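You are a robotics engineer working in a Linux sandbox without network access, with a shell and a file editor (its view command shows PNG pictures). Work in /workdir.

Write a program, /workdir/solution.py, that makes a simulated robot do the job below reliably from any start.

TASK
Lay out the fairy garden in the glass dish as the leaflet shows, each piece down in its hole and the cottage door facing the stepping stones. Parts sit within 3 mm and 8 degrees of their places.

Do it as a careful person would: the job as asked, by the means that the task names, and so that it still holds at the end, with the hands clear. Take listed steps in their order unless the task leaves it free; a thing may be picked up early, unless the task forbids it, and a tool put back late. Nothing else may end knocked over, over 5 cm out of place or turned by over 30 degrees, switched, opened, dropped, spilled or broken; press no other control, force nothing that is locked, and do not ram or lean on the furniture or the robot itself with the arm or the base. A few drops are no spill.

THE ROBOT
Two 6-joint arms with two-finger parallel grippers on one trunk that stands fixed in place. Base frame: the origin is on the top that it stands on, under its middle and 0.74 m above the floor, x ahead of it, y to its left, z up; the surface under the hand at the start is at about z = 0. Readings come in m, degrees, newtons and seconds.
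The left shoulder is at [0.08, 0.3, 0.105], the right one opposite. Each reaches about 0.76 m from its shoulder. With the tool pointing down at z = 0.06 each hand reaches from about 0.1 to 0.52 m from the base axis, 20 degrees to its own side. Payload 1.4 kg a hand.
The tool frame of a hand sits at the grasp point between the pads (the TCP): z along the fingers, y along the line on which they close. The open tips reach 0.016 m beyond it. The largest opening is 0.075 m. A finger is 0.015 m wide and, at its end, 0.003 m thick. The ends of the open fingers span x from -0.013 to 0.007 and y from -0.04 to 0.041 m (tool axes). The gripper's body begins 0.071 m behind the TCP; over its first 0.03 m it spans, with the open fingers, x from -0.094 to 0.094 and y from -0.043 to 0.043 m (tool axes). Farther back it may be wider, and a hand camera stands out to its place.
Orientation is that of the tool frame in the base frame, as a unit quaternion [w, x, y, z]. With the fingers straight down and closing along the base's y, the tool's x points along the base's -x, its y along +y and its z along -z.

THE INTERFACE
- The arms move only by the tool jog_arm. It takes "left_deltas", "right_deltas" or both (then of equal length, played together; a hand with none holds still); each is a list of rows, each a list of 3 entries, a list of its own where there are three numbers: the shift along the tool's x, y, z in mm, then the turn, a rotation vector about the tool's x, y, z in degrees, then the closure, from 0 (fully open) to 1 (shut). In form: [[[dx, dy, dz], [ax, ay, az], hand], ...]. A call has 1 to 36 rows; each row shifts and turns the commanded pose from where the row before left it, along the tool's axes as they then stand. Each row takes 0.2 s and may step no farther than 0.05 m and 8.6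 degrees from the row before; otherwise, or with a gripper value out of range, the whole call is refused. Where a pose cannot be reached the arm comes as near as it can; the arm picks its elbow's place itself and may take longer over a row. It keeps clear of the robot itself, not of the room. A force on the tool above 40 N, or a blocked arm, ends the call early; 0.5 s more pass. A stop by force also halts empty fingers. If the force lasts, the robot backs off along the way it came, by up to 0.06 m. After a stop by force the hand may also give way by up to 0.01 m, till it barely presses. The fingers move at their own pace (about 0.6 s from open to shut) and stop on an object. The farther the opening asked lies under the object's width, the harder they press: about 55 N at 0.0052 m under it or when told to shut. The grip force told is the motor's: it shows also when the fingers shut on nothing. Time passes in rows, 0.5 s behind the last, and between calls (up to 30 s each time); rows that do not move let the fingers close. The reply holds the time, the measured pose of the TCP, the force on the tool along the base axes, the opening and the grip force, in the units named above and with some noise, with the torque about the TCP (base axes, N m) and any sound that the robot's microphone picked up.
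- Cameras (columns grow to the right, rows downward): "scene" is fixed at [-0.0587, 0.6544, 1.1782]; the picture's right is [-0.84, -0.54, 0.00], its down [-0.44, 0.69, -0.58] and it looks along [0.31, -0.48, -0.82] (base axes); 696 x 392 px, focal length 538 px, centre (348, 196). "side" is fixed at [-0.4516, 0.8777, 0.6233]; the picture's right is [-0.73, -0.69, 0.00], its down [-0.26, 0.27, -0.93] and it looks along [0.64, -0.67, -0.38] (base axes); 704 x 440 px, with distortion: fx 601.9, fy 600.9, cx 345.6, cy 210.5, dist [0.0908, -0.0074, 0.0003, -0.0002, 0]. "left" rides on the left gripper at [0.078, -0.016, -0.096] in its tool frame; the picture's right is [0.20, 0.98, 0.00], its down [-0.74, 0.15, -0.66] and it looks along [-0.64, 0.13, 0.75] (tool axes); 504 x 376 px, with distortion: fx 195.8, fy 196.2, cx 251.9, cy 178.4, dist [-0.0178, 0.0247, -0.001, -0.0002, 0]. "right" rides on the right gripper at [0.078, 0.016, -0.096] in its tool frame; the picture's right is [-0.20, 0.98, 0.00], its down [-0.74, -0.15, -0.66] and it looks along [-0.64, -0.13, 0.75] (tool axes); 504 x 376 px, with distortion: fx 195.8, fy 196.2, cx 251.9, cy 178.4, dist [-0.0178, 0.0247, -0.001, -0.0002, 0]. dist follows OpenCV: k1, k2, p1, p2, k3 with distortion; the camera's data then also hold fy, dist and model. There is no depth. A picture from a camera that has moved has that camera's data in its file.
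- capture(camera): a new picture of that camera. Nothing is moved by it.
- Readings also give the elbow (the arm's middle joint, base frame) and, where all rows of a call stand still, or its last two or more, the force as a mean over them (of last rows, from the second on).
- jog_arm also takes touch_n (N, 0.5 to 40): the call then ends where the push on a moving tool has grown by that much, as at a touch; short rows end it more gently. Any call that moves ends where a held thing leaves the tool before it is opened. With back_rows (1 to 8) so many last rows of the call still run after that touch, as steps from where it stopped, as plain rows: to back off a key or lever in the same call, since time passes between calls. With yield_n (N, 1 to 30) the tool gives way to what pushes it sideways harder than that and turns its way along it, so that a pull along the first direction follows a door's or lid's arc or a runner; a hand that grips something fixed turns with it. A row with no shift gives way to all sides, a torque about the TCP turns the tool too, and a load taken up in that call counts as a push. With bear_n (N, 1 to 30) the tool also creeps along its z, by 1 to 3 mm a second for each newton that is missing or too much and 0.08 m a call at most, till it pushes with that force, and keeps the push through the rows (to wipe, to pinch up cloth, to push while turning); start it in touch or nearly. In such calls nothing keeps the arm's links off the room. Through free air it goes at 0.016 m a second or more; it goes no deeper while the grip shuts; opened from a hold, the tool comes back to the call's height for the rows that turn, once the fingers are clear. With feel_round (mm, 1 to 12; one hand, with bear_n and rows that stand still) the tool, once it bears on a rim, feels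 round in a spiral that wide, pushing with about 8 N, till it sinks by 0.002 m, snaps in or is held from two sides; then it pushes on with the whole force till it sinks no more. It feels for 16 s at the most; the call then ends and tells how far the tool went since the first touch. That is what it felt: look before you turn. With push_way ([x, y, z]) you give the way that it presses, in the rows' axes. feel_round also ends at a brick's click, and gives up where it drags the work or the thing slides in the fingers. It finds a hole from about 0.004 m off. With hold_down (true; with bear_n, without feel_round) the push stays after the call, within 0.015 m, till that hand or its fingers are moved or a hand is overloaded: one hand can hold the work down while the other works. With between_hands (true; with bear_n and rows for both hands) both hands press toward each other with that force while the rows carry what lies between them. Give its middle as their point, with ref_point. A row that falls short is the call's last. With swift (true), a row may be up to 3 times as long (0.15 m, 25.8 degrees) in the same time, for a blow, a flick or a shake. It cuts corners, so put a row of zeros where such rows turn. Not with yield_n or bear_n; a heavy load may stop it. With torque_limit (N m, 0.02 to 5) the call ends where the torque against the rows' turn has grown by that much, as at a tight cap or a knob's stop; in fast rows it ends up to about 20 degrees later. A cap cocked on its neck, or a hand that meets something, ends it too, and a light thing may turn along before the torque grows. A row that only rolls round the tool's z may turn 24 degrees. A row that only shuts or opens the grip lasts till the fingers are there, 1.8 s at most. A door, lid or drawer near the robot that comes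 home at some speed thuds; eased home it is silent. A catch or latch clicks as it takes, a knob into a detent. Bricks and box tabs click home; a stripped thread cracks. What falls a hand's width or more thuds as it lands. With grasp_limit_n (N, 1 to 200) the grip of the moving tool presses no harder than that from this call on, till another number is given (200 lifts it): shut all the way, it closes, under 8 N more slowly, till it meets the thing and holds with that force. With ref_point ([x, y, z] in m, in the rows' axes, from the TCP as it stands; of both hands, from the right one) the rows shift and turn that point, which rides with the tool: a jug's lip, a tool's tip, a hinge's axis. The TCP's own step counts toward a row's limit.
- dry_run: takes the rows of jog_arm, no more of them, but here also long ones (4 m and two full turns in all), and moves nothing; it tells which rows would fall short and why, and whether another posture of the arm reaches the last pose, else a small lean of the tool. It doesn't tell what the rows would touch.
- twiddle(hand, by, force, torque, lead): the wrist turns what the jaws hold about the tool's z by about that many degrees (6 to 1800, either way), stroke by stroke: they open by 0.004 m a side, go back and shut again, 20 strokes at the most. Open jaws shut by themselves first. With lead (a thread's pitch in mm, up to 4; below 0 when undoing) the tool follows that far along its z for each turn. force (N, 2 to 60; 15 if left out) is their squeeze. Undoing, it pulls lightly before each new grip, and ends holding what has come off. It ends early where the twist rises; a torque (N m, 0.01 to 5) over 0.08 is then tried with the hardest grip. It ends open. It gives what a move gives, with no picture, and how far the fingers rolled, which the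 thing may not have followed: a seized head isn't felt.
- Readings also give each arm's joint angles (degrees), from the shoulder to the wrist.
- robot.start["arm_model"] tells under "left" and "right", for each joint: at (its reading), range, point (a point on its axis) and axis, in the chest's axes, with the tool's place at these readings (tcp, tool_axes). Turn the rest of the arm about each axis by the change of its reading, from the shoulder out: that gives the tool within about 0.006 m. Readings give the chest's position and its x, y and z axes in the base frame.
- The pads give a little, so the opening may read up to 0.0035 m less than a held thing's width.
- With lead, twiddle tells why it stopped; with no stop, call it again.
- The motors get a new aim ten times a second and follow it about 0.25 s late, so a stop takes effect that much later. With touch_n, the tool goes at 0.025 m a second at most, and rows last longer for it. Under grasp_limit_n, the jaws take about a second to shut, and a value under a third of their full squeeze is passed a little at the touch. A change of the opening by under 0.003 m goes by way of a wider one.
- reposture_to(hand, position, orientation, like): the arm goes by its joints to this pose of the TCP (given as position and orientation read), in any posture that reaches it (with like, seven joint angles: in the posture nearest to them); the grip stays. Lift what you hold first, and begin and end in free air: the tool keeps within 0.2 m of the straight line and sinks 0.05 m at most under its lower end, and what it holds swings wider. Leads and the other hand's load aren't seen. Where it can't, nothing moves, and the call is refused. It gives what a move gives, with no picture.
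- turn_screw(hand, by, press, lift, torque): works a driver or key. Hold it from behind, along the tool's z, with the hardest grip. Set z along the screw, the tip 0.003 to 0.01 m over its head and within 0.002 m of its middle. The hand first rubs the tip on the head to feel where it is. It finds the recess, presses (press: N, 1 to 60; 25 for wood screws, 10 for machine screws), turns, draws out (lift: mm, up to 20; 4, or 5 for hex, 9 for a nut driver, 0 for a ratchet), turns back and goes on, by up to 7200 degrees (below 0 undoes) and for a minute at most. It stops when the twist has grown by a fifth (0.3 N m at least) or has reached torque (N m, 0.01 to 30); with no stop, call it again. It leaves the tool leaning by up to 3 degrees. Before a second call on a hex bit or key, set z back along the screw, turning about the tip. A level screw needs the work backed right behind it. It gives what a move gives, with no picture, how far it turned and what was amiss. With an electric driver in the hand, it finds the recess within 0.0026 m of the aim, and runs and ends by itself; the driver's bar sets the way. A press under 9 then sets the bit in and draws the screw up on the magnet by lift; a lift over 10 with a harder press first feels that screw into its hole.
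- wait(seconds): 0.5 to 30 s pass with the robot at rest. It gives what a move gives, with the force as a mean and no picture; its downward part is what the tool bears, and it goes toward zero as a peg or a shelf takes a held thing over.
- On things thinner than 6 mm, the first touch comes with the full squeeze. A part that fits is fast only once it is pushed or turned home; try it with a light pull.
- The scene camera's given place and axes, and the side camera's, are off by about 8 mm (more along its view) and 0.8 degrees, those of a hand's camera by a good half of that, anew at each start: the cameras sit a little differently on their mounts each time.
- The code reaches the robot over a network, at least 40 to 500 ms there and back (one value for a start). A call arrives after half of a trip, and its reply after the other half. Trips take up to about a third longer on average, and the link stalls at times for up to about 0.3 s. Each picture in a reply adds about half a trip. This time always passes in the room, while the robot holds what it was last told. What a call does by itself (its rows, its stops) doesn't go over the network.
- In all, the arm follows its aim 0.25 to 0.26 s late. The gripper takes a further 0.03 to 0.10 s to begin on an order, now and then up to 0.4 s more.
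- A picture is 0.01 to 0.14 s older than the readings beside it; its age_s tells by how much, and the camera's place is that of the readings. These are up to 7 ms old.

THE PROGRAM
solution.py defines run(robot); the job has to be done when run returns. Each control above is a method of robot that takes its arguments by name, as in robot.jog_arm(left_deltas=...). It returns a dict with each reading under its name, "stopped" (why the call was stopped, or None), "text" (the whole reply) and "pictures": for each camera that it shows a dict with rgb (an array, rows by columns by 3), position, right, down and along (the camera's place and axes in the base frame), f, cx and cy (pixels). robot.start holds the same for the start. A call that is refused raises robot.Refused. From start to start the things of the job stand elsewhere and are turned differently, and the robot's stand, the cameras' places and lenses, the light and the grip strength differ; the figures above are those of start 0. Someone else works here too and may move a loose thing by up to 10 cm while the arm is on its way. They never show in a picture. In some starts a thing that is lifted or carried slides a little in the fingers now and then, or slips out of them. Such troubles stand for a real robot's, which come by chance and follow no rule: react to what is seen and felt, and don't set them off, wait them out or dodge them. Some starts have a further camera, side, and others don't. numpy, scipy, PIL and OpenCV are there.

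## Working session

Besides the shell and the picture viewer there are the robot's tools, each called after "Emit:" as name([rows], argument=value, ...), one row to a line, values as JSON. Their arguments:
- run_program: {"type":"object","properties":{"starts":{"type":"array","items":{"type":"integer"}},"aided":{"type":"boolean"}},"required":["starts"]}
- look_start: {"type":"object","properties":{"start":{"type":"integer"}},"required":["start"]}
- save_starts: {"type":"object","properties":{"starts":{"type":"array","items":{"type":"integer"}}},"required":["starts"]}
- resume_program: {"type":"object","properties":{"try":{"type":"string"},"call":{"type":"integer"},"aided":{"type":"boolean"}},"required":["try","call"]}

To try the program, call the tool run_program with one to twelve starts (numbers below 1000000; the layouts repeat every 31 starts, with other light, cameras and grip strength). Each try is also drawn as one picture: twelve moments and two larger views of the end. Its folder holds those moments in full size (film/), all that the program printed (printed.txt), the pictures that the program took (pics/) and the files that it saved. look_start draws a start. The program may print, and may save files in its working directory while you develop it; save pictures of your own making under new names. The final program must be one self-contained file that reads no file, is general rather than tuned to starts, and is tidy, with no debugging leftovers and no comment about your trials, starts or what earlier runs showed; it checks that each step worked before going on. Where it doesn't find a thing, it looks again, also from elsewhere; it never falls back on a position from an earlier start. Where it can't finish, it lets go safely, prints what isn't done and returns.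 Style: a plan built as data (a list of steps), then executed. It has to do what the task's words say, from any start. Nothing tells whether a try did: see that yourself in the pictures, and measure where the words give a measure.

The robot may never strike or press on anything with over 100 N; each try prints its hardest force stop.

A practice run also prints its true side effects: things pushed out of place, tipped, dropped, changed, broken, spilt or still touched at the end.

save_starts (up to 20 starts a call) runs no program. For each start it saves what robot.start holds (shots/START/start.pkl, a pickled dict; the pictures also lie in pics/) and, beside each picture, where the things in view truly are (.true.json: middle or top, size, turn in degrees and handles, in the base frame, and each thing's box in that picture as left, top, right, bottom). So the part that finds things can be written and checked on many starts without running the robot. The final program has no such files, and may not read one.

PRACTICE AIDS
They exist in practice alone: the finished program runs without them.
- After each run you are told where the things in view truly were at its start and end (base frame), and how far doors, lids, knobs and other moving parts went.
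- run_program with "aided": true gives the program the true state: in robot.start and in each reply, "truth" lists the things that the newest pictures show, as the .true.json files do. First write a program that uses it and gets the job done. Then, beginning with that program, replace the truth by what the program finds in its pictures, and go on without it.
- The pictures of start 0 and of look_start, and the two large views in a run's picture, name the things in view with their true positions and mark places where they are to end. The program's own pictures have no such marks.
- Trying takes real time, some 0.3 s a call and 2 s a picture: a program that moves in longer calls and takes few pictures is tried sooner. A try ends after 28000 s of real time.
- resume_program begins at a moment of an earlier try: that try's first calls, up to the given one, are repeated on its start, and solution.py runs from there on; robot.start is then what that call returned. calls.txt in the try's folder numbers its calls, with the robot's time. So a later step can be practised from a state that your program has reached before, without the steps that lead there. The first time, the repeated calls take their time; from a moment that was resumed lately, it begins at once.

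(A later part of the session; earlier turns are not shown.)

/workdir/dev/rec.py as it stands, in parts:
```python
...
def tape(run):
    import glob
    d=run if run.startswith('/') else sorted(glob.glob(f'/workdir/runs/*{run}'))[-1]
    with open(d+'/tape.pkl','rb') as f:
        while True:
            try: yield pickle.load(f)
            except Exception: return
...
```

View /workdir/start0/pics/000_scene.png

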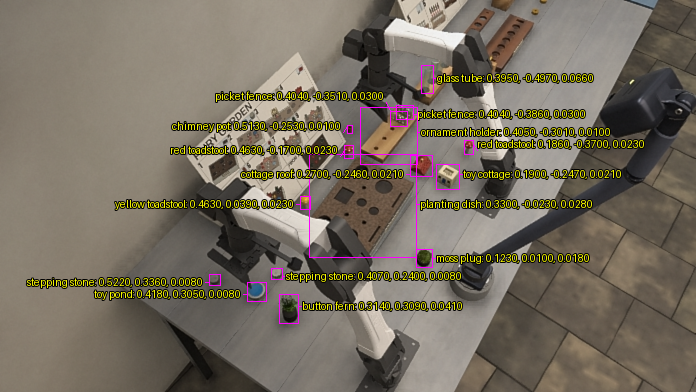

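```bash
cd /workdir; cat solution.py; cat dev/core.py dev/feas.py dev/sv.py dev/q1.py dev/q4.py; ls runs/011_start3; sed -n 1,80p runs/011_start3/out.txt | cut -c1-220
```

```text
import sys;sys.path.insert(0,'/workdir/dev')
from ck import *
import numpy as np,traceback
def run(robot):
    m,L=checkpoint('011_start3',121 if 'left' in robot.start.get('pictures',{}) and 'right' not in robot.start['pictures'] else 218);R=live(m,L,robot);globals().update({k:v for k,v in m.__dict__.items() if k not in('run',) and not k.startswith('__')})
    hand,piece,goal=L['hand'],L['piece'],L['goal']
    def target(dx,dy,h): return shift(np.array([dx,dy,h-2])*MM)@raised(goal_pose(goal),goal.depth)
    def run_up(arm):
        hand.tool.assume(hand.joints)
        tw=(adjoint(shift(-origin(piece.pose)))@hand.tool.linkage.twists())[2:5,:6]
        arm=np.array(arm)*DEG
        return np.r_[arm,np.linalg.solve(tw[:,3:],-tw[:,:3]@arm)]
    rng=np.random.default_rng(0)
    try:
      for arm,prof in (((1.2,-1.8,-2),(1,1,0)),((1.2,-1.8,-2),(1,1,.5,0)),((1.2,-1.8,-2),(1,1,.66,.33,0)),((1.8,-2.7,-3),(1,1,.5,0)),((1.5,-2,0),(1,1,.5,0)),((1.5,0,-4),(1,1,.5,0)),((0,0,-4),(1,1,.5,0)),((1.2,-1.8,-2),(1,1,.4,-.3,.25,-.2,.15,-.1,.05,0))):
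        o=[]
        for i in range(12):
            P=target(*rng.uniform(-2.5,2.5,3)+(0,0,10));q=hand.tool.joints_for(P@inverse(piece.local));ex=run_up(arm)
            hand.drive(*(q+np.outer(prof,ex)))
            o.append(np.r_[change(P,hand.pose@piece.local)/spread(1,1,1,1),(hand.aim-hand.joints)/DEG])
        o=np.array(o[1:]);np.set_printoptions(precision=2)
        print(arm,prof,'\n  mean',o.mean(0)[2:6],o.mean(0)[6:],'\n  std ',o.std(0)[2:6],o.std(0)[6:])
    except Exception: traceback.print_exc(file=sys.stdout)
import sys,pickle,time;sys.path.insert(0,'/workdir/dev')
log=print
import glob
for f in [g.split('/')[-1][:-3] for g in sorted(glob.glob('/workdir/src/p*.py'))]: exec(compile(open(f'/workdir/src/{f}.py').read(),f'/workdir/src/{f}.py','exec'))
from mont import mont
np.set_printoptions(precision=2,suppress=True,linewidth=170)
def camT(p):
    u,_,v=np.linalg.svd(np.array([p['right'],p['down'],p['along']]).T);T=shift(p['position']);T[:3,:3]=u@v;return T
def mount(h):
    R=np.array([[0.2022,-0.73864,-0.64306],[0.97934,0.15254,0.13272],[0,-0.65661,0.75423]]);T=shift([.0781,-.016,-.0967]);u,_,v=np.linalg.svd(R);T[:3,:3]=u@v
    return T if h=='left' else np.diag([1,-1,1,1.])@T@np.diag([-1,1,1,1.])
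def overlay(pic,items,h=45,k=4,centre=None,text=''):
    c=pic.project(apply(items[0][1],items[0][0].centre[None]) if centre is None else centre[None])[0].round()
    im=cv2.resize(cv2.getRectSubPix(pic.rgb,(2*h+1,2*h+1),tuple(c))[...,::-1],None,fx=k,fy=k,interpolation=cv2.INTER_CUBIC)
    for it in items:
        for u in pic.outline(it[0],it[1],it[2] if len(it)>2 else [])[0].pixel:
            v=((u-c+h+.5)*k).astype(int)
            if (v>=0).all() and (v<len(im)).all(): im[v[1],v[0]]=(255,255,0);im[v[1]-1,v[0]]=(255,0,255)
    if pic.joints is not None: im=im[::-1,::-1].copy()
    cv2.putText(im,text,(3,12),0,.42,(0,255,255),1);return im
from sv import *
from truth import truth
class R: pass
SE=[('pond','pond'),('stone','door stone'),('stone','gate stone'),('cottage','cottage'),('roof',0),('chimney',1),('yellow toadstool','right toadstool'),('red toadstool','left toadstool'),('red toadstool','front toadstool'),('fern','left fern'),('fern','right fern'),('moss','moss'),('fence','left fence'),('fence','right fence')]
for s in map(int,sys.argv[1:]):
    r=R();r.start=pickle.load(open(f'/workdir/shots/{s}/start.pkl','rb'));W=World(NAMES);H=[Hand(r,W,h) for h in SHOULDER];tr=truth(s);t0=time.time()
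    F=[t for t in tr if t['name']=='picket fence']
    for th in W.things:
        c=[u for u in tr if u['name']==TN.get(th.name,th.name)]
        if c: u=c[0];tr.remove(u);T=shift(u['centre'])@turn(Z,u['yaw']*DEG)@turn(Y,u['tilt']*DEG)@shift(-th.shape.centre);th.put(raised(T,u['foot_top_z'][0]-apply(T,th.shape.corners)[:,2].min()),np.zeros(6))
    if len(F)==2:
        a,b=sorted([np.array(f['centre']) for f in F],key=lambda c:-c[1]);d=unit(b-a);W.holder.put(shift((a-.05*d)*(1,1,0))@turn(Z,np.arctan2(d[1],d[0])),np.zeros(6))
    g=[t for t in tr if t['name']=='glass tube'];o=[];done={}
    if g: c=g[0]['centre'];W.leaflets[0].put(shift([c[0]+.103,c[1]+.497,0]),np.zeros(6));W.clutter|=(abs(TABLE[...,0]-c[0])<.035)&(TABLE[...,1]<c[1]+.025)
    for n,seat in SE:
        goal=Goal(seat,W.dish,shift(np.r_[HOLES[seat][:2],SOIL-HOLES[seat][2]]*MM),HOLES[seat][2]*MM) if seat in HOLES else Goal(n,done[('cottage','roof')[seat]],shift([0,0,(.033,.03)[seat]]),(.009,.011)[seat])
        ps=[p for p in W.pieces if p.name==n and p.known and not p.seat]
        if not ps: o.append(n[:3]+'?');continue
        p=ps[0];txt=n[:3]+':'
        for k in range(4):
            try: ro=plan_route(H,p,goal,Terrain(W,p))
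            except Setback: txt+='FAIL';break
            txt+=f"{ro.hand.side[0]}{np.arccos(-ro.pose[2,2]*.99999)/DEG:.0f}({ro.cost:.0f})";p.local=goal_pose(ro.goal)
            if ro.goal is goal: break
        p.local=goal_pose(goal);p.seat=1;done[n]=p
        if k or 'FAIL' in txt or ro.cost>5: o.append(txt)
    print(s,round(time.time()-t0),'s',' '.join(o),flush=True)
from core import *
from rec import tape
NAMES=['pond','stone','stone','cottage','roof','chimney','yellow toadstool','red toadstool','red toadstool','fern','fern','moss','fence','fence']
TN={'pond':'toy pond','stone':'stepping stone','cottage':'toy cottage','roof':'cottage roof','chimney':'chimney pot','fern':'button fern','moss':'moss plug','fence':'picket fence','dish':'planting dish','holder':'ornament holder','leaflet':'fairy garden leaflet'}
def load(run):
    W=World(NAMES);B=W.belief;T={h:Tool(B,h) for h in SHOULDER};C={h:Frame(B,T[h],mount(h),spread(.3,.3,4,4)) for h in T};P=[];tr=[]
    for n,k,r in tape(run):
        tr+=r.get('truth',[])
        if n=='capture':
            h=k['camera'];p=r['pictures'][h]
            P.append(Picture(p,C[h],joint_angles(shift(-SHOULDER[h])@camT(p)@inverse(mount(h))),fingers_shape(75)) if h in T else Picture(p,Frame(B,None,camT(p),spread(.5,.5,7,7))))
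    for h in T:
        for p in [p for p in P if p.camera is C[h]][:3]:
            p.refresh();A,S=B.relation(T[h],C[h]);f=p.match(p.fingers,T[h].pose,S);B.correct(A,*tempered(f,p,p.fingers))
    return W,P,tr
if __name__=='__main__':
  for run in sys.argv[1:]:
    t=time.time();W,P,tr=load(run);W.take_stock(P);W.map_clutter(P);o=[]
    for th in W.things:
        c=[u for u in tr if u['name']==TN.get(th.name,th.name)]
        if not th.known: o.append(th.name+' LOST')
        elif c: u=min(c,key=lambda u:length(th.centre-u['centre']));o.append(f"{th.name[:5]} {((th.centre-u['centre'])*1000).round().astype(int)}"+(f" y{(np.arctan2(th.pose[1,0],th.pose[0,0])/DEG-u['yaw']+90)%360-90:.0f}" if th.kind.yaws else '')+(f" t{th.tilt/DEG:.0f}/{u['tilt']}" if u['tilt'] or th.tilt>.1 else ''))
    print(run,round(time.time()-t),'s',' | '.join(o))
import sys;sys.path.insert(0,'/workdir/dev')
from rec import tape
run,name,a,b=sys.argv[1],sys.argv[2],int(sys.argv[3]),int(sys.argv[4])
for i,(n,k,r) in enumerate(tape(run)):
    if a<=i<=b and not isinstance(r,str):
        print(i,n,r.get('time'),[(u['centre'],u.get('tilt'),u.get('turn'),u['foot_top_z']) for u in r.get('truth',[]) if u['name']==name])
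    if i==a: print([u for u in r['truth'] if u['name']==name][:1])
    if i>b: break
import sys;sys.path.insert(0,'/workdir/dev')
from rec import tape
from mont import mont
import numpy as np
run=sys.argv[1];want=list(map(int,sys.argv[2].split(',')));crop=tuple(map(int,sys.argv[3].split(','))) if len(sys.argv)>3 else None;sc=float(sys.argv[4]) if len(sys.argv)>4 else 1
ims=[];lab=[]
for i,(n,k,r) in enumerate(tape(run)):
    if i in want and not isinstance(r,str):
        for c,p in r.get('pictures',{}).items():
            im=np.ascontiguousarray(p['rgb'][...,::-1]);ims.append(im[::-1,::-1].copy() if c in('left','right') else im);lab.append(i)
    if i>max(want): break
mont(ims,'/workdir/tmp/a.png',int(sys.argv[5]) if len(sys.argv)>5 else 3,sc,crop,lab)
calls.txt
film
film.png
out.txt
pics
printed.txt
solution.py
tape.pkl
used.py
46 find dish [(0.8, 3.64, 277, -12, 0, 0)]
46 find holder [(0.72, 2.87, 403, -282, 0, 0)]
46 find leaflet [(0.48, 1.26, 508, -22, 0, 0), (0.4, 0.99, 512, -35, 0, 0), (0.27, 0.53, 493, -712, 0, 0)]
46 find leaflet [(0.3, 0.59, 501, -715, 0, 0)]
46 find pond [(0.71, 5.49, 453, 276, 0, 0)]
46 find roof [(0.69, 4.85, 198, -423, 0, 0)]
46 find fern [(0.66, 1.81, 251, 397, 0, 0), (0.66, 2.26, 346, 224, 0, 0), (0.26, 0.67, 149, 324, 0, 0)]
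46 find fern [(0.67, 1.91, 250, 399, 0, 0), (0.26, 0.67, 149, 324, 0, 0)]
46 find moss [(0.7, 2.7, 153, 321, 0, 0)]
46 find red toadstool [(0.64, 2.5, 267, -241, 0, 0), (0.61, 2.6, 451, -64, 0, 0), (0.44, 1.67, 490, -33, 6, 70)]
46 find red toadstool [(0.61, 2.6, 451, -64, 0, 0), (0.43, 1.66, 490, -33, 6, 70)]
46 find yellow toadstool [(0.6, 2.21, 469, -412, 0, 0)]
46 find cottage [(0.66, 3.8, 296, -307, 0, 0)]
46 find chimney [(0.6, 3.18, 303, -194, 0, 0)]
46 find stone [(0.73, 4.65, 497, 372, 0, 0), (0.73, 3.85, 433, 28, 0, 0), (0.41, 1.29, 515, 35, 0, 0), (0.29, 1.55, 499, -679, 0, 0)]
46 find stone [(0.73, 4.65, 497, 372, 0, 0), (0.29, 1.0, 513, 127, 0, 0), (0.29, 1.54, 499, -679, 0, 0), (0.28, 1.59, 507, -221, 0, 0)]
46 ROUTE Step(piece='pond', seat='pond') left cost 1.3 tilt 0 pond [ -2.8  35.9  80.8  58.4   0.1 -13.3]
50   sight pond 0.79 [-0.0  0.0 -0.0  0.2  1.2  0.0] | err [-0.3  2.2  0.0] tilt 0/0 foot 0.0
55   settle 5 [0.9 0.9 2.8] [ 0.2 -0.4 -0.0]
56   sight pond 0.75 [-0.0  0.0 -0.0 -0.4  0.5  0.0] | err [-0.7  2.7  0.0] tilt 0/0 foot 0.0
57   settle 1 [-1.1 -0.2 -2.7] [-0.5  0.4  0.0]
66   settle 9 [-0.5  0.2 -0.9] [ 0.0  0.3 -0.1]
67   width 41.90
68   sight pond 0.67 [-0.0  0.0 -0.0 -0.7 -1.1 -0.0] | err [-2.5  3.6  0.0] tilt 0/0 foot 0.0
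68   held [0.1 0.3 0.1 2.0 0.3 1.4]
72   watch [0.8 0.7] [-0.2  0.1 -0.0 -0.3  0.3  0.2] | err [ 0.1 -0.4 -0.2] tilt 1/1 foot 0.087
77   settle 5 [ 0.7 -0.9  1.7] [ 0.1 -0.2  0.0]
78   watch [0.7 0.7] [-0.2 -0.2 -0.0  0.0  0.0 -0.2] | err [-0.2 -0.8 -0.5] tilt 1/0 foot 0.056
78     [  0.3  -0.4  -0.1   0.6  -0.6 -12.5] h 4.5 tips 11.3 pressed 0.0 [-0.4 -1.7  0.7] [-0.3  0.2  0.6 -0.6  0.1 -0.1]
79     [  0.4  -0.4   0.0   0.9  -0.6 -12.3] h 4.3 tips 11.1 pressed 2.0 [ 0.6 -1.4  1.5] [-0.3  0.4  0.8 -1.0 -0.4 -0.2]
80     [  0.6  -0.1   0.0  -0.3   0.9 -11.4] h 3.4 tips 10.3 pressed 3.3 [ 1.6 -3.9  1.1] [-0.3  0.3  1.1 -1.2 -0.5 -0.2]
81     [-0.9 -0.5 -0.1  1.4 -6.0 -5.8] h -2.2 tips 4.7 pressed 0.0 [-1.4  5.5 -2.2] [-0.3  0.3  0.3 -0.1 -0.4 -0.2]
82     [-0.7 -0.5  0.1  1.5 -5.2 -5.7] h -2.3 tips 4.6 pressed 1.9 [ 1.0  1.7 -0.3] [-0.3  0.4  0.5 -0.2 -0.4 -0.3]
83     [-0.7 -0.5  0.1  1.4 -5.1 -5.5] h -2.5 tips 4.4 pressed 3.7 [-0.6  0.8  0.4] [-0.3  0.3  1.0 -0.6 -0.4 -0.3]
84     [-0.7 -0.5  0.1  1.5 -4.9 -5.5] h -2.5 tips 4.4 pressed 5.7 [ 1.6 -3.9  4.6] [-0.3  0.3  1.5 -1.1 -0.4 -0.2]
85     [-0.5 -0.4  0.1  1.7 -5.0 -5.2] h -2.8 tips 4.0 pressed 7.3 [-0.2 -1.2  4.3] [-0.2  0.5  1.6 -1.2 -0.4 -0.2]
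86     [-0.6 -0.3  0.1  1.5 -5.1 -5.2] h -2.8 tips 4.0 pressed 9.3 [ 1.0 -2.9  7.2] [-0.2  0.5  1.9 -1.6 -0.3 -0.2]
87     [-0.5 -0.3  0.1  1.3 -5.1 -5.1] h -2.9 tips 4.0 pressed 11.3 [ 1.7 -4.8  8.5] [-0.3  0.7  2.2 -1.8 -0.4 -0.2]
88     [-0.4 -0.1  0.1  1.2 -5.1 -5.1] h -2.9 tips 4.0 pressed 13.2 [ 1.9 -4.7  8.9] [-0.2  0.8  2.3 -2.0 -0.2 -0.2]
89     [-0.3 -0.1  0.0  1.3 -5.1 -4.9] h -3.1 tips 3.8 pressed 15.1 [ 1.3 -5.3  9.4] [-0.2  1.0  2.5 -2.2 -0.3 -0.2]
93   placed 0.85 [ 0.3  0.2 -0.0 -0.8 -0.2  0.3] | err [0.1 0.3 0.3] tilt 0/0 foot 0.044
93 ROUTE Step(piece='stone', seat='door stone') left cost 1.1 tilt 0 door stone [-32.2  40.8  72.2  61.6   0.6 -96.3]
97   sight stone 0.82 [ 0.0 -0.0  0.0  1.1  2.0 -0.0] | err [ 0.5  2.5 -0.5] tilt 0/0 foot 0.0
100   settle 3 [-0.8  0.4 -2.8] [ 0.1  0.1 -0.1]
101   sight stone 0.76 [ 0.0 -0.0  0.0 -0.0  0.9 -0.0] | err [ 0.5  3.4 -0.5] tilt 0/0 foot 0.0
104   settle 3 [ 0.4  0.4 -0.1] [-0.2 -0.0  0.0]
112   settle 8 [-0.5 -0.1 -0.1] [-0.2  0.1 -0.1]
113   width 22.50
114   sight stone 0.67 [ 0.0 -0.0  0.0  0.7 -0.3 -0.0] | err [-0.8  3.1 -0.5] tilt 0/0 foot 0.0
114   held [ 0.0  0.1  0.3 -0.0  0.5  0.4]
118   watch [0.8 0.6] [-0.2 -1.3  0.0 -0.4  0.2  0.3] | err [ 1.7 -0.2  0.2] tilt 0/2 foot 0.076
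120   settle 2 [ 0.7 -0.8 -0.2] [ 0.2  0.0 -0.6]
121   watch [0.7 0.6] [-0.2 -0.2  0.0 -0.2  0.1  0.2] | err [ 1.0 -0.1 -0.4] tilt 0/1 foot 0.058
121     [  0.3   0.4  -0.7   0.4   0.1 -13.2] h 6.2 tips 11.8 pressed 0.0 [-0.1 -0.3  0.0] [-0.2 -1.1  0.6 -0.8 -0.2  0.4]
122     [  0.4   0.6  -0.4  -0.3   0.3 -12.1] h 5.1 tips 10.8 pressed 2.0 [ 2.9 -3.4  1.7] [-0.2 -1.0  0.9 -1.0 -0.3  0.2]
123     [-0.4  0.1 -0.5  2.2 -3.6 -9.3] h 2.3 tips 7.9 pressed 1.7 [ 2.7 -4.4  0.7] [-0.2 -0.8  0.5 -0.2 -0.3  0.2]
124     [-0.2  0.1 -0.4  1.8 -3.1 -9.0] h 2.0 tips 7.6 pressed 1.4 [ 1.4 -1.7  0.0] [-0.2 -0.8  0.4 -0.8 -0.3  0.1]
125     [ 0.5  0.3 -0.5  1.1  0.2 -8.2] h 1.2 tips 6.9 pressed 0.7 [-0.4  0.3 -1.5] [-0.2 -0.8  0.4 -0.8  0.1  0.2]
126     [ 0.4  0.5 -0.4  0.2 -0.6 -8.2] h 1.2 tips 6.8 pressed 0.6 [ 1.1 -1.3  0.2] [-0.2 -0.8  0.4 -0.8 -0.3  0.2]
127     [ 0.4  0.5 -0.4  0.5 -0.3 -8.1] h 1.1 tips 6.8 pressed 1.5 [ 0.1 -1.2 -1.0] [-0.2 -0.8  0.6 -1.1 -0.3  0.2]
128     [ 0.5  0.4 -0.4  0.2 -0.1 -7.9] h 0.9 tips 6.6 pressed 2.3 [ 0.4 -0.1 -0.3] [-0.2 -0.8  0.8 -1.3 -0.4  0.1]
129     [ 0.5  0.5 -0.4 -0.0  0.4 -7.8] h 0.8 tips 6.5 pressed 3.2 [-0.8  0.4 -0.9] [-0.2 -0.9  1.0 -1.5 -0.3  0.2]
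130     [-0.5  0.0 -0.3  2.8 -4.0 -5.2] h -1.8 tips 3.8 pressed 1.6 [-0.6  2.9 -1.4] [-0.1 -0.9  0.5 -0.2 -0.2  0.1]
131     [-0.2  0.0 -0.3  2.5 -3.5 -5.1] h -1.9 tips 3.7 pressed 3.5 [ 1.1 -2.6  0.9] [-0.2 -0.7  0.8 -0.3 -0.3  0.1]
132     [-0.2  0.0 -0.3  2.6 -3.3 -4.8] h -2.2 tips 3.4 pressed 5.2 [ 2.4 -3.3  1.3] [-0.2 -0.7  1.1 -0.7 -0.3  0.1]
133     [-0.2  0.0 -0.3  2.5 -3.1 -4.7] h -2.3 tips 3.3 pressed 7.1 [ 2.9 -3.1  3.1] [-0.2 -0.7  1.6 -1.1 -0.3  0.1]
134     [ 0.0  0.3 -0.3  2.5 -3.1 -4.6] h -2.4 tips 3.2 pressed 9.0 [ 2.3 -4.5  4.1] [-0.1 -0.3  1.4 -1.0 -0.3  0.1]
135     [ 0.0  0.3 -0.3  2.6 -3.1 -4.5] h -2.5 tips 3.1 pressed 10.9 [ 3.3 -5.1  7.0] [-0.1 -0.3  1.8 -1.4 -0.3  0.1]
136     [ 0.5  0.7 -0.3  2.7 -3.2 -4.4] h -2.6 tips 3.1 pressed 12.8 [ 2.9 -3.6  5.1] [-0.1  0.5  1.1 -0.9 -0.2  0.1]
137     [ 0.5  0.7 -0.3  2.7 -3.1 -4.2] h -2.8 tips 2.9 pressed 14.6 [ 2.1 -3.4  5.3] [-0.1  0.5  1.5 -1.3 -0.2  0.1]
141   placed 0.50 [-0.0 -0.0 -0.0 -0.5 -0.3 -0.9] | err [ 1.1 -1.5 -3.4] tilt 0/22 foot 0.042
141 ROUTE Step(piece='stone', seat='gate stone') left cost 1.0 tilt 0 gate stone [ 4.4 43.0 69.4 62.9 -0.1 54.7]
145   sight stone 0.75 [-0.0 -0.0  0.0  0.9  2.1 -0.0] | err [ 1.1  4.1 -0.5] tilt 0/0 foot 0.0
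147   settle 2 [-0.7 -0.5  0.4] [-0.1  0.0  0.2]
148   sight stone 0.52 [-0.0 -0.0  0.0 -0.1  0.2  0.0] | err [ 1.0  4.3 -0.5] tilt 0/0 foot 0.0
150   settle 2 [ 1.0 -0.6 -1.2] [-0.0 -0.2  0.1]
154   settle 4 [-0.0 -0.2 -1.0] [0.1 0.3 0.1]
155   width 22.50
156   sight stone 0.34 [-0.0 -0.0  0.0 -0.0  0.4  0.0] | err [-0.1  4.7 -0.5] tilt 0/0 foot 0.0
156   held [0.1 0.2 0.0 0.6 0.4 0.4]
```

```bash
cd /workdir; grep -v "pressed" runs/011_start3/out.txt | sed -n 50,220p | cut -c1-150
```

```text
156   sight stone 0.34 [-0.0 -0.0  0.0 -0.0  0.4  0.0] | err [-0.1  4.7 -0.5] tilt 0/0 foot 0.0
156   held [0.1 0.2 0.0 0.6 0.4 0.4]
160   watch [0.8 0.7] [ 0.0 -1.6 -0.0 -0.3  0.4 -0.0] | err [ 2.1 -0.2 -0.1] tilt 1/1 foot 0.082
162   settle 2 [ 0.2 -0.6 -1.1] [0.1 0.7 0.1]
163   watch [0.7 0.9] [-0.1 -0.3  0.0 -0.1  0.1  0.1] | err [ 1.5  0.1 -0.4] tilt 1/1 foot 0.059
186   placed 0.92 [ 0.1  0.0 -0.0 -0.3  0.3  0.4] | err [-0.9  0.6  0.8] tilt 0/0 foot 0.044
186 ROUTE Step(piece='cottage', seat='cottage') right cost 0.6 tilt 5 cottage [ -1.2   2.5 122.2  51.8  -0.0   1.9]
192   sight cottage 0.88 [-0.0 -0.0  0.3 -0.2  0.8 -0.0] | err [-2.5 -2.1  0.0] tilt 0/0 foot 0.0
194   settle 2 [ 0.9 -0.2 -2.8] [-0.4 -0.0 -0.1]
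195   sight cottage 0.85 [ 0.0 -0.0  0.1  0.1  0.4 -0.0] | err [-2.4 -1.7  0.0] tilt 0/0 foot 0.0
197   settle 2 [-0.2 -0.0 -0.7] [-0.7  0.2  0.4]
209   settle 12 [-0.1 -0.0 -0.2] [-0.4  0.2  0.3]
210   width 35.40
211   sight cottage 0.66 [ 0.0 -0.0 -0.1  0.4  0.3  0.0] | err [-1.0 -2.4  0.0] tilt 0/0 foot 0.0
211   held [ 0.5  0.0 -0.3 -0.1 -0.5  0.1]
215   watch [0.8 0.7] [-0.1 -0.2  0.3  0.2  0.1 -0.2] | err [-0.3  1.6  0.4] tilt 1/1 foot 0.085
217   settle 2 [ 0.8 -0.4  1.3] [-0.0 -0.4 -0.0]
218   watch [0.7 0.7] [ 0.0 -0.1  0.0  0.1 -0.0 -0.2] | err [-0.2  1.1  0.6] tilt 1/1 foot 0.056
232   watch [0.7 0.7] [-0.0  0.0  0.0  0.1  0.0 -0.1] | err [-0.1  1.5  0.1] tilt 0/1 foot 0.05
243   placed 0.57 [-0.2 -2.0 -0.6 -0.2  0.1  1.6] | err [-0.3 -0.2 -1.4] tilt 2/11 foot 0.042
243 ROUTE Step(piece='roof', seat='cottage top') right cost 1.8 tilt 10 cottage top [-37.4 -14.1 139.4  47.8  -5.4 -33.6]
247   sight roof 0.57 [-0.0 -0.0 -1.0  1.5  0.2  0.0] | err [-0.4 -2.2 -0.5] tilt 0/0 foot 0.0
249   settle 2 [-0.2  0.7 -2.4] [ 0.7  0.1 -1.2]
250   sight roof 0.56 [ 0.0  0.0  0.8 -0.9  0.4  0.0] | err [-1.2 -1.8 -0.5] tilt 0/0 foot 0.0
252   settle 2 [ 0.7  0.5 -1.0] [ 0.1 -0.3 -0.4]
256   settle 4 [ 0.3 -0.3  0.0] [ 0.0 -0.0 -0.4]
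257   width 51.10
258   sight roof 0.62 [ 0.0  0.0  1.0 -1.0  0.8  0.0] | err [-2.2 -2.0 -0.5] tilt 0/0 foot 0.0
258   held [-0.0 -0.0 -0.6  1.1 -0.3 -1.2]
262   watch [0.4 0.7] [-0.1  0.5 -0.0  0.3  0.1 -0.2] | err [ 0.7 -1.9  0.2] tilt 1/1 foot 0.11
264   settle 2 [ 0.4 -0.1 -1.0] [-1.4 -0.3  0.1]
265   watch [0.3 0.7] [-0.1  0.0 -0.0  0.1  0.0 -0.1] | err [-0.3 -0.5  0.3] tilt 2/2 foot 0.093
281   placed 0.64 [-0.2 -3.5  1.2 -0.3 -0.0  1.0] | err [ 1.0 -1.8 -0.3] tilt 8/11 foot 0.075
281 ROUTE Step(piece='chimney', seat='roof peg') right cost 4.1 tilt 25 roof peg [ 20.8  -7.8 137.4  28.1  -8.6 -15.6]
285   sight chimney 0.83 [ 0.0 -0.0 -0.0  1.0  0.7  0.0] | err [-0.5 -1.1 -0.1] tilt 0/0 foot 0.0
287   settle 2 [ 0.0 -0.5 -2.9] [-0.2  0.4 -0.0]
288   sight chimney 0.81 [ 0.0  0.0  0.0  0.4  0.4 -0.0] | err [-0.1 -0.7 -0.1] tilt 0/0 foot 0.0
291   settle 3 [0.3 0.3 1.1] [ 0.1  0.0 -0.1]
300   settle 9 [-0.3  0.1 -0.2] [-0.1 -0.1 -0.0]
301   width 12.70
302   sight chimney 0.33 [ 0.0 -0.0 -0.0  0.8  1.1  0.0] | err [ 0.7  0.5 -0.1] tilt 0/0 foot 0.0
302   held [ 0.2 -0.0  0.1 -0.3 -0.6  0.0]
306   watch [0.5 0.5] [-0.2  2.1 -0.0  0.2 -0.0 -0.4] | err [ 0.7  4.4 -0.9] tilt 10/8 foot 0.153
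309   settle 3 [ 0.7 -0.9 -0.1] [ 1.2 -0.7 -0.4]
310   watch [0.5 0.5] [-0.1  0.5 -0.0  0.2  0.0 -0.2] | err [-0.2  3.3 -0.6] tilt 11/8 foot 0.126
312   watch [0.5 0.5] [-0.1  0.3  0.0  0.1  0.0 -0.1] | err [-0.3  3.7 -0.3] tilt 11/8 foot 0.126
319   watch [0.5 0.5] [ 0.1  0.2 -0.0  0.1 -0.0 -0.1] | err [ 0.4  4.0 -0.6] tilt 11/8 foot 0.121
323   watch [0.5 0.5] [-0.0  0.1  0.0  0.1  0.0 -0.1] | err [ 0.4  4.1 -0.5] tilt 11/8 foot 0.12
327   watch [0.6 0.5] [-0.0  0.1  0.0  0.0  0.0 -0.1] | err [-0.5  4.3 -0.6] tilt 11/8 foot 0.12
331   watch [0.6 0.5] [ 0.0  0.1  0.0  0.0  0.0 -0.0] | err [-0.4  3.6 -0.8] tilt 11/8 foot 0.12
335   watch [0.6 0.5] [-0.0  0.1  0.0  0.0  0.0 -0.0] | err [-0.3  3.8 -0.9] tilt 11/8 foot 0.12
340   placed 0.14 [0.0 0.0 0.0 0.0 0.0 0.0] | err [ 1.6 13.2  2.9] tilt 10/79 foot 0.107
340 ROUTE Step(piece='yellow toadstool', seat='right toadstool') right cost 2.6 tilt 10 right toadstool [ -5.6  43.2  66.8  74.4   9.7 -69.3]
344   sight yellow toadstool 0.57 [ 0.0 -0.0  0.0 -2.4 -1.1 -0.0] | err [-3.7 -3.6 -0.7] tilt 0/0 foot 0.0
347   settle 3 [0.2 1.4 3.5] [-0.3 -0.2  0.0]
348   sight yellow toadstool 0.53 [ 0.0 -0.0  0.0  1.0  0.1 -0.0] | err [-2.7 -3.5 -0.7] tilt 0/0 foot 0.0
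349   settle 1 [ 0.9  0.6 -2.5] [-0.7 -0.1  0.0]
353   settle 4 [-0.1  0.4  0.2] [-0.8  0.6 -0.1]
354   width 22.50
355   sight yellow toadstool 0.55 [ 0.0 -0.0  0.0  0.9 -0.8  0.0] | err [-3.8 -3.3 -0.7] tilt 0/1 foot 0.0
355   held [-0.3  1.0  0.0  1.9  0.3 -1.7]
359   watch [0.8 0.5] [ 0.2 -0.7  0.0 -0.1 -0.3 -0.3] | err [-0.4 -0.2  2.1] tilt 2/2 foot 0.076
361   settle 2 [ 0.7  0.6 -1.3] [0.1 0.3 0.2]
362   watch [0.7 0.6] [ 0.2 -0.2  0.0  0.1 -0.0 -0.2] | err [-0.6  0.3  2.0] tilt 0/1 foot 0.057
373   watch [0.7 0.5] [ 0.1 -0.1  0.0  0.0  0.0 -0.1] | err [-0.0  0.8  2.5] tilt 0/1 foot 0.048
390   placed 0.60 [ 0.1 -0.3 -0.0  0.1 -0.1  3.2] | err [0.3 0.4 2.4] tilt 0/0 foot 0.036
390 ROUTE Step(piece='red toadstool', seat='left toadstool') right cost 0.9 tilt 5 left toadstool [ 16.3   7.3 117.9  61.3  -0.0  -0.3]
394   sight red toadstool 0.60 [ 0.0 -0.0 -0.0  0.1 -0.8 -0.0] | err [-1.3 -1.8 -0.7] tilt 0/0 foot 0.0
396   settle 2 [ 1.1  1.3 -1.9] [-0.5  0.4  0.1]
397   sight red toadstool 0.63 [ 0.0 -0.0 -0.0 -0.0  0.8  0.0] | err [-1.3 -1.0 -0.7] tilt 0/0 foot 0.0
399   settle 2 [-0.6  0.8 -0.4] [-1.1  0.8  0.0]
406   settle 7 [0.4 0.3 1.0] [-1.2  0.5 -0.1]
407   width 22.60
408   sight red toadstool 0.47 [ 0.0 -0.0 -0.0 -0.3 -0.0  0.0] | err [-1.7 -1.0 -0.7] tilt 0/0 foot 0.0
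408   held [ 1.0  0.9  0.0  0.9 -0.8 -0.7]
412   watch [0.7 0.5] [ 0.1 -0.8  0.0 -0.1  0.0 -0.2] | err [ 0.1  0.1 -0.0] tilt 1/2 foot 0.074
414   settle 2 [-0.6  0.6  0.7] [-0.7  0.1 -0.2]
415   watch [0.7 0.4] [-0.0 -0.1  0.0  0.1  0.0 -0.2] | err [ 0.6 -0.2  0.8] tilt 1/1 foot 0.056
431   placed 0.54 [-0.4  0.3 -0.0  0.2  0.3  0.4] | err [-0.2 -0.9 -0.5] tilt 0/0 foot 0.036
431 ROUTE Step(piece='red toadstool', seat='front toadstool') right cost 0.9 tilt 10 front toadstool [30.1 46.5 57.7 67.4  2.7 21.0]
435   sight red toadstool 0.55 [ 0.0 -0.0  0.0 -0.4 -1.4  0.0] | err [-1.4 -1.8 -0.7] tilt 0/0 foot 0.0
437   settle 2 [1.4 0.7 0.6] [ 0.6 -0.3  0.1]
438   sight red toadstool 0.65 [ 0.0 -0.0  0.0  0.2 -0.2  0.0] | err [-1.2 -2.0 -0.7] tilt 0/0 foot 0.0
439   settle 1 [-0.9  0.3 -0.9] [0.5 0.0 0.1]
443   settle 4 [ 0.0  0.1 -0.5] [0.3 0.0 0.3]
444   width 22.50
445   sight red toadstool 0.57 [ 0.0 -0.0 -0.0 -0.8  0.3  0.0] | err [-2.0 -1.7 -0.7] tilt 0/0 foot 0.0
445   held [-0.4 -0.2 -0.3  1.2  0.1 -0.7]
449   watch [0.8 0.7] [ 0.2 -1.4  0.0 -0.2  0.1 -0.7] | err [ 0.6 -0.2  2.2] tilt 2/1 foot 0.087
451   settle 2 [-0.7  0.4 -0.2] [-1.9  0.6  0.1]
452   watch [0.7 0.7] [-0.1 -0.1  0.0  0.1  0.0 -0.2] | err [-0.1 -0.9  2.6] tilt 2/0 foot 0.055
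482   placed 0.49 [-0.1 -0.0 -0.0 -0.3 -0.2  1.3] | err [-0.3 -0.2  0.4] tilt 0/0 foot 0.036
482 ROUTE Step(piece='fern', seat='left fern') left cost 0.6 tilt 0 left fern [-15.8  14.8 108.9  51.4   0.4  -4.1]
488   sight fern 0.62 [-0.0 -0.0 -0.0 -0.2 -0.5  0.0] | err [-1.0  0.7 -1.0] tilt 0/0 foot 0.0
491   settle 3 [-0.5  1.5 -0.8] [0.2 0.1 0.2]
492   sight fern 0.68 [ 0.0 -0.0 -0.0  0.1  0.8  0.0] | err [-0.9  1.5 -1.0] tilt 0/0 foot 0.0
494   settle 2 [-0.3 -0.8 -0.7] [-0.7  0.1 -0.0]
498   settle 4 [0.3 0.2 0.8] [-0.3 -0.1 -0.0]
499   width 35.70
500   sight fern 0.67 [ 0.0 -0.0 -0.0  0.1 -0.2  0.0] | err [ 0.2  2.3 -1.0] tilt 0/0 foot 0.0
500   held [ 0.2 -0.2  0.1 -0.3  0.5 -1.3]
504   watch [0.8 0.6] [-0.2  0.1 -0.0  0.2 -0.0 -0.2] | err [ 1.4  1.7 -0.4] tilt 1/1 foot 0.082
507   settle 3 [ 0.2  1.0 -1.7] [ 0.5 -0.5  0.1]
508   watch [0.7 0.6] [-0.0 -0.0 -0.0  0.1 -0.0 -0.1] | err [ 1.0  1.6 -0.3] tilt 1/1 foot 0.059
537   placed 0.52 [-0.1 -0.3 -0.0 -0.8 -0.4  0.7] | err [ 0.2  0.4 -0.4] tilt 0/0 foot 0.034
537 ROUTE Step(piece='fern', seat='right fern') left cost 2.5 tilt 15 right fern [ 28.6 -18.0 140.1  38.0   0.6   3.5]
541   sight fern 0.68 [ 0.0 -0.0 -0.0 -0.3  0.7  0.0] | err [-1.6  4.3 -1.0] tilt 0/0 foot 0.0
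543   settle 2 [ 0.8  0.9 -2.9] [ 0.1 -0.0 -0.1]
544   sight fern 0.71 [ 0.0 -0.0 -0.0 -0.6 -0.5  0.0] | err [-2.1  3.7 -1.0] tilt 0/0 foot 0.0
545   settle 1 [-0.2 -0.5 -3.7] [-0.2 -0.0 -0.2]
547   settle 2 [ 0.0  0.3 -0.4] [ 0.3 -0.3  0.1]
548   width 36.90
549   sight fern 0.66 [-0.0  0.0 -0.0  0.5 -0.8  0.0] | err [-1.6  2.9 -0.9] tilt 0/0 foot 0.0
549   held [-0.2 -0.4 -0.0 -0.5  0.9 -0.6]
553   watch [nan 0.4] [ 0.0  0.4 -0.0  0.3 -0.1 -0.2] | err [ 2.0 -2.4  1.3] tilt 2/2 foot 0.072
555   settle 2 [ 1.0  0.7 -1.3] [-0.8 -1.2 -0.3]
556   watch [nan 0.5] [-0.0  0.0 -0.0  0.1 -0.0 -0.1] | err [ 1.7 -0.7  0.9] tilt 1/1 foot 0.057
564   watch [nan 0.5] [-0.0 -0.1 -0.0 -0.0  0.0 -0.0] | err [ 2.7 -0.5  0.7] tilt 1/1 foot 0.053
568   watch [nan 0.5] [-0.0  0.0 -0.0  0.0 -0.0 -0.0] | err [ 2.3 -0.4  0.9] tilt 1/1 foot 0.051
572   watch [nan 0.5] [ 0.0  0.0 -0.0  0.1 -0.0 -0.1] | err [ 1.8 -0.6  1.1] tilt 1/1 foot 0.049
576   watch [nan 0.5] [-0.0  0.0 -0.0  0.0 -0.0 -0.0] | err [ 2.0 -0.1  1.1] tilt 1/1 foot 0.049
591   placed 0.50 [-0.4 -0.0 -0.0  0.2  0.3  0.7] | err [ 1.2 -0.5 -0.3] tilt 0/0 foot 0.034
591 ROUTE Step(piece='moss', seat='moss') left cost 6.2 tilt 10 moss [ 32.5 -22.1 147.5  59.3   3.1 -21.0]
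593 DRY left hand would fall short: row 14, 16, 18, 20, 22, 24 (row 14: joint 4 at its end (1 is at the shoulder); short by 0.029 m and 6.0 degrees; a
594 DRY left hand would fall short: row 14, 15, 16, 17, 18, 19, 20, 21, 22, 23, 24, 25 (row 14: joint 4 at its end (1 is at the shoulder); short by 0.
597   sight moss 0.67 [ 0.0 -0.0  0.0 -0.2  1.3  0.0] | err [-1.0  3.3  0.0] tilt 0/0 foot 0.0
600   settle 3 [ 0.1  0.8 -0.7] [ 0.6  0.3 -0.0]
601   sight moss 0.71 [ 0.0  0.0 -0.0  0.2 -0.1  0.0] | err [-0.8  3.2  0.0] tilt 0/0 foot 0.0
603   settle 2 [ 0.6  0.8 -2.3] [ 0.7  0.0 -0.0]
606   settle 3 [-0.1 -0.1 -0.2] [ 0.7  0.2 -0.0]
607   width 34.30
608   sight moss 0.68 [ 0.0 -0.0  0.0 -0.2  0.0  0.0] | err [-2.0  4.2  0.0] tilt 0/0 foot 0.0
608   held [-0.3 -0.5  0.1 -1.2  0.8 -0.8]
612   watch [0.7 0.5] [-0.0 -0.1  0.0  0.1 -0.1 -0.0] | err [ 0.7 -1.7 -2.4] tilt 1/1 foot 0.088
615   settle 3 [ 0.1  0.1 -1.2] [ 0.5 -0.2  0.0]
616   watch [0.6 0.6] [ 0.0  0.3 -0.0  0.1 -0.1  0.0] | err [ 0.0 -1.3 -1.9] tilt 0/0 foot 0.061
637   placed 0.46 [ 0.0 -0.9 -0.0 -1.8  0.3 -0.1] | err [ 1.2  1.5 -2.3] tilt 1/0 foot 0.04
637 ROUTE Step(piece='fence', seat='left fence') right cost 0.2 tilt 6 left fence [-3.2 24.1 92.8 59.1  3.3 -0.2]
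643   sight fence 0.63 [-3.4 -0.2  0.5 -0.1 -1.6  0.0] | err [-2.0 -3.0 -0.7] tilt 7/0 foot 0.011
645   settle 2 [-0.5 -0.7 -2.8] [-0.1  0.4 -0.0]
646   sight fence 0.42 [ 1.2  0.3 -0.1 -0.4  1.4 -0.0] | err [-2.3 -2.0 -0.7] tilt 6/0 foot 0.011
648   settle 2 [-0.8  0.1 -1.5] [ 1.1  0.7 -0.0]
652   settle 4 [-0.3  0.7  0.2] [1.0 0.7 0.1]
653   width 3.20
654   sight fence 0.44 [-1.1  0.2 -0.1 -0.0  0.4 -0.0] | err [-2.3 -1.2 -0.7] tilt 7/7 foot 0.011
654   held [ 0.2  0.7 -0.1  1.0 -0.5 -0.7]
658   watch [0.8 0.4] [-0.5  0.2 -0.0  0.1  0.4 -0.0] | err [0.6 0.7 2.1] tilt 0/1 foot 0.084
661   settle 3 [-1.2 -0.6 -1.6] [-0.6  0.1 -0.2]
662   watch [0.7 0.5] [-0.1  0.1 -0.0  0.0  0.0  0.1] | err [0.0 0.4 1.4] tilt 1/1 foot 0.058
688   placed 0.61 [ 3.7 -0.2 -0.3  0.3 -0.1  0.1] | err [-0.9  0.6  1.5] tilt 4/0 foot 0.04
688 ROUTE Step(piece='fence', seat='right fence') right cost 0.1 tilt 1 right fence [-9.0 29.7 84.9 66.4  1.2 -6.2]
692   sight fence 0.64 [-2.0 -0.2 -1.0 -2.1 -4.7  0.0] | err [-3.2 -4.3 -0.4] tilt 3/0 foot 0.011
694   settle 2 [ 0.2  0.1 -3.0] [-0.1 -0.2 -0.4]
695   sight fence 0.53 [-3.5  0.3  0.2  0.5 -0.8 -0.0] | err [-2.6 -4.0 -0.5] tilt 7/0 foot 0.011
698   settle 3 [ 0.5 -0.9  1.5] [ 0.3 -0.5 -0.1]
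701   settle 3 [-0.5  0.4  0.4] [ 0.8 -0.1 -0.1]
702   width 3.20
703   sight fence 0.52 [-0.4  0.0  0.5  0.8  1.0  0.0] | err [-1.8 -0.9 -0.5] tilt 7/7 foot 0.011
703   held [-0.3  0.1 -0.4  1.3  0.2 -0.6]
707   watch [0.6 0.5] [ 0.0  0.0 -0.1  0.1 -0.0 -0.0] | err [-0.6  0.9  2.6] tilt 1/1 foot 0.084
709   settle 2 [-0.1  0.3 -0.5] [ 0.3 -0.1 -0.0]
710   watch [0.7 0.4] [-0.0  0.1 -0.1  0.0  0.0  0.0] | err [-0.4  1.0  2.4] tilt 0/0 foot 0.056
728   placed 0.57 [-1.2  0.4  0.2  0.3 -0.3  0.5] | err [-0.7 -0.6  2.0] tilt 1/0 foot 0.04
real 802 cpu 45
```

```bash
cd /workdir; cat runs/015_start3/out.txt | cut -c1-200; cat runs/014_start3/out.txt | head -40 | cut -c1-200; python - <<'E'
import sys;sys.path.insert(0,'dev')
from rec import tape
for i,(n,k,r) in enumerate(tape('011_start3')):
    if i in(67,80):
        print(n,k);print({a:b for a,b in r.items() if a not in('truth','pictures')}, list(r.get('pictures',{})))
        print(r['truth'][0])
    if i>80:break
E
```

```text
(1.2, -1.8, -2) (1, 1, 0) 
  mean [ 0.03 -1.64  0.09  5.11] [-0.38  0.63  0.14 -0.40 -0.45 -0.33] 
  std  [0.18 0.77 1.15 1.74] [0.14 0.18 0.37 0.24 0.09 0.17]
(1.2, -1.8, -2) (1, 1, 0.5, 0) 
  mean [-0.03 -0.48 -0.60  4.62] [-0.25  0.39  0.39 -0.55 -0.55 -0.24] 
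  std  [0.15 0.65 0.73 1.83] [0.09 0.21 0.29 0.21 0.10 0.21]
(1.2, -1.8, -2) (1, 1, 0.66, 0.33, 0) 
  mean [-0.09 -0.60 -1.07  4.20] [-0.23  0.53  0.07 -0.36 -0.58 -0.29] 
  std  [0.13 0.44 0.50 1.52] [0.09 0.26 0.32 0.22 0.15 0.13]
(1.8, -2.7, -3) (1, 1, 0.5, 0) 
  mean [-0.06 -0.79 -0.24  6.86] [-0.30  0.79  0.28 -0.49 -0.54 -0.33] 
  std  [0.12 0.87 0.61 0.94] [0.11 0.41 0.64 0.40 0.14 0.16]
(1.5, -2, 0) (1, 1, 0.5, 0) 
  mean [-0.06 -0.38 -0.56  4.56] [-0.22  0.55  0.13 -0.32 -0.51 -0.25] 
  std  [0.13 0.65 0.74 1.15] [0.14 0.15 0.26 0.25 0.15 0.13]
(1.5, 0, -4) (1, 1, 0.5, 0) 
  mean [-0.02 -1.14 -0.84  0.57] [-0.30 -0.33  0.58 -0.74 -0.56 -0.29] 
  std  [0.12 0.57 0.45 2.80] [0.09 0.28 0.36 0.29 0.12 0.12]
(0, 0, -4) (1, 1, 0.5, 0) 
  mean [ 0.11  0.71 -1.98  1.39] [ 0.01 -0.04  0.31 -0.51 -0.47  0.15] 
  std  [0.07 0.60 0.71 2.70] [0.08 0.30 0.33 0.23 0.07 0.09]
(1.2, -1.8, -2) (1, 1, 0.4, -0.3, 0.25, -0.2, 0.15, -0.1, 0.05, 0) 
  mean [ 0.17 -0.67 -0.48  0.44] [-0.08  0.29 -0.37  0.13 -0.09  0.10] 
  std  [0.07 0.43 0.46 1.19] [0.07 0.15 0.29 0.22 0.08 0.07]
(1.2, -1.8, -2) (1, 1, 0) 
  mean [0.07 2.01 0.58 7.18] [-0.53  0.56  0.85 -0.79 -0.52 -0.46] 
  std  [0.12 0.53 0.88 1.44] [0.12 0.27 0.24 0.13 0.09 0.21]
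(1.2, -1.8, -2) (1, 1, 0.5, 0) 
  mean [-0.10  1.12  0.28  5.16] [-0.38  0.27  0.78 -0.74 -0.52 -0.49] 
  std  [0.14 0.57 0.87 2.69] [0.07 0.28 0.49 0.28 0.12 0.12]
(1.2, -1.8, -2) (1, 1, 0.66, 0.33, 0) 
  mean [0.03 0.84 0.47 5.74] [-0.37  0.33  0.82 -0.85 -0.51 -0.35] 
  std  [0.08 0.50 0.61 2.34] [0.06 0.34 0.23 0.14 0.09 0.08]
(1.8, -2.7, -3) (1, 1, 0.5, 0) 
  mean [-0.10  1.51 -0.45  8.30] [-0.37  0.42  1.33 -1.12 -0.51 -0.47] 
  std  [0.09 0.60 0.71 1.04] [0.09 0.17 0.38 0.30 0.09 0.13]
(1.5, -2, 0) (1, 1, 0.5, 0) 
  mean [-0.09  0.94  0.10  4.44] [-0.34  0.29  0.60 -0.55 -0.51 -0.44] 
  std  [0.14 0.64 0.90 1.17] [0.07 0.18 0.28 0.21 0.10 0.12]
(1.5, 0, -4) (1, 1, 0.5, 0) 
  mean [0.05 1.27 0.70 1.95] [-0.44 -0.53  1.18 -1.08 -0.52 -0.41] 
  std  [0.11 0.35 0.66 2.30] [0.10 0.26 0.29 0.22 0.10 0.09]
(0, 0, -4) (1, 1, 0.5, 0) 
  mean [ 0.20 -1.17 -0.94  0.30] [ 0.02 -0.88  1.33 -1.16 -0.37  0.20] 
  std  [0.10 0.67 1.01 2.64] [0.12 0.34 0.31 0.17 0.05 0.18]
(1.2, -1.8, -2) (1, 1, 0.4, -0.3, 0.25, -0.2, 0.15, -0.1, 0.05, 0) 
  mean [ 0.08  0.49 -0.01  2.85] [-0.15 -0.00  0.66 -0.59 -0.17 -0.07] 
  std  [0.08 0.64 0.66 1.33] [0.09 0.15 0.35 0.25 0.09 0.09]
jog_arm {'left_deltas': [[[0.0, 0.0, 0.0], [0.0, 0.0, 0.0], 1.0]]}
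{'stopped': None, 'text': "time: 102.8\nleft_position: [0.4577, 0.2713, 0.0204]\nleft_orientation: [0.045, -0.091, 0.995, -0.006]\nleft_contact_force: [-1.2, 0.0, 0.3]\nleft_mean force: [-1.13, 0.18, 0.3]\nleft_moment: [0.0, -0.08, 0.03]\nleft_gripper_width: 0.0419\nleft_gripper_force: 53.1\nleft_joint angles: [2.7, 35.6, 0.0, 81.1, 58.2, 90.0, 13.2]\nleft_elbow: [0.2329, 0.292, 0.32]\nright_position: [0.2609, -0.3944, 0.2393]\nright_orientation: [0.171, 0.215, 0.961, -0.041]\nright_contact_force: [-0.5, 0.4, -0.9]\nright_mean force: [0.39, 0.32, -0.69]\nright_moment: [-0.04, 0.01, -0.03]\nright_gripper_width: 0.075\nright_gripper_force: 0.0\nright_joint angles: [-25.0, -13.7, 0.0, 89.4, 84.1, 90.4, 0.2]\nright_elbow: [0.022, -0.282, 0.362]\nleft joints allow a turn about the tool's z of: [130.0, -100.0]\nchest position: [-0.0, 0.0001, 0.105]\nchest axes: [[1.0, 0.0, 0.0], [0.0, 1.0, 0.0], [0.0, 0.0, 1.0]]", 'time': 102.8, 'left_position': [0.4577, 0.2713, 0.0204], 'left_orientation': [0.045, -0.091, 0.995, -0.006], 'left_contact_force': [-1.2, 0.0, 0.3], 'left_mean force': [-1.13, 0.18, 0.3], 'left_moment': [0.0, -0.08, 0.03], 'left_gripper_width': 0.0419, 'left_gripper_force': 53.1, 'left_joint angles': [2.7, 35.6, 0.0, 81.1, 58.2, 90.0, 13.2], 'left_elbow': [0.2329, 0.292, 0.32], 'right_position': [0.2609, -0.3944, 0.2393], 'right_orientation': [0.171, 0.215, 0.961, -0.041], 'right_contact_force': [-0.5, 0.4, -0.9], 'right_mean force': [0.39, 0.32, -0.69], 'right_moment': [-0.04, 0.01, -0.03], 'right_gripper_width': 0.075, 'right_gripper_force': 0.0, 'right_joint angles': [-25.0, -13.7, 0.0, 89.4, 84.1, 90.4, 0.2], 'right_elbow': [0.022, -0.282, 0.362], "left joints allow a turn about the tool's z of": [130.0, -100.0], 'chest position': [-0.0, 0.0001, 0.105], 'chest axes':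 [[1.0, 0.0, 0.0], [0.0, 1.0, 0.0], [0.0, 0.0, 1.0]]} []
{'name': 'planting dish', 'centre': [0.281, -0.006, 0.028], 'size': [0.27, 0.184, 0.055], 'yaw': -83.0, 'tilt': 0, 'foot_top_z': [0.0, 0.055]}
jog_arm {'left_deltas': [[[0.6885177376780333, 1.0132554067697197, 1.9577503633270432], [-0.29455181547094306, 0.24327633110168678, 0.0034208012453808365], 1.0]]}
{'stopped': None, 'text': "time: 116.3\nleft_position: [0.2513, -0.1103, 0.086]\nleft_orientation: [0.055, 0.975, 0.215, -0.003]\nleft_contact_force: [1.6, -3.9, 1.1]\nleft_moment: [0.06, 0.07, 0.01]\nleft_gripper_width: 0.0419\nleft_gripper_force: 52.8\nleft_joint angles: [70.2, 36.3, 0.0, 65.5, 71.9, 88.9, -84.9]\nleft_elbow: [0.12, 0.1339, 0.3181]\nright_position: [0.2607, -0.3944, 0.2397]\nright_orientation: [0.171, 0.215, 0.961, -0.041]\nright_contact_force: [0.0, 0.1, -0.5]\nright_moment: [-0.07, 0.0, -0.05]\nright_gripper_width: 0.075\nright_gripper_force: 0.0\nright_joint angles: [-25.0, -13.7, 0.0, 89.4, 84.1, 90.4, 0.2]\nright_elbow: [0.022, -0.282, 0.362]\nleft joints allow a turn about the tool's z of: [30.0, -210.0]\nchest position: [-0.0, 0.0001, 0.105]\nchest axes: [[1.0, 0.0, 0.0], [0.0, 1.0, 0.0], [0.0, 0.0, 1.0]]", 'time': 116.3, 'left_position': [0.2513, -0.1103, 0.086], 'left_orientation': [0.055, 0.975, 0.215, -0.003], 'left_contact_force': [1.6, -3.9, 1.1], 'left_moment': [0.06, 0.07, 0.01], 'left_gripper_width': 0.0419, 'left_gripper_force': 52.8, 'left_joint angles': [70.2, 36.3, 0.0, 65.5, 71.9, 88.9, -84.9], 'left_elbow': [0.12, 0.1339, 0.3181], 'right_position': [0.2607, -0.3944, 0.2397], 'right_orientation': [0.171, 0.215, 0.961, -0.041], 'right_contact_force': [0.0, 0.1, -0.5], 'right_moment': [-0.07, 0.0, -0.05], 'right_gripper_width': 0.075, 'right_gripper_force': 0.0, 'right_joint angles':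 [-25.0, -13.7, 0.0, 89.4, 84.1, 90.4, 0.2], 'right_elbow': [0.022, -0.282, 0.362], "left joints allow a turn about the tool's z of": [30.0, -210.0], 'chest position': [-0.0, 0.0001, 0.105], 'chest axes': [[1.0, 0.0, 0.0], [0.0, 1.0, 0.0], [0.0, 0.0, 1.0]]} []
{'name': 'planting dish', 'centre': [0.281, -0.006, 0.028], 'size': [0.27, 0.184, 0.055], 'yaw': -83.0, 'tilt': 0, 'foot_top_z': [0.0, 0.055]}
```

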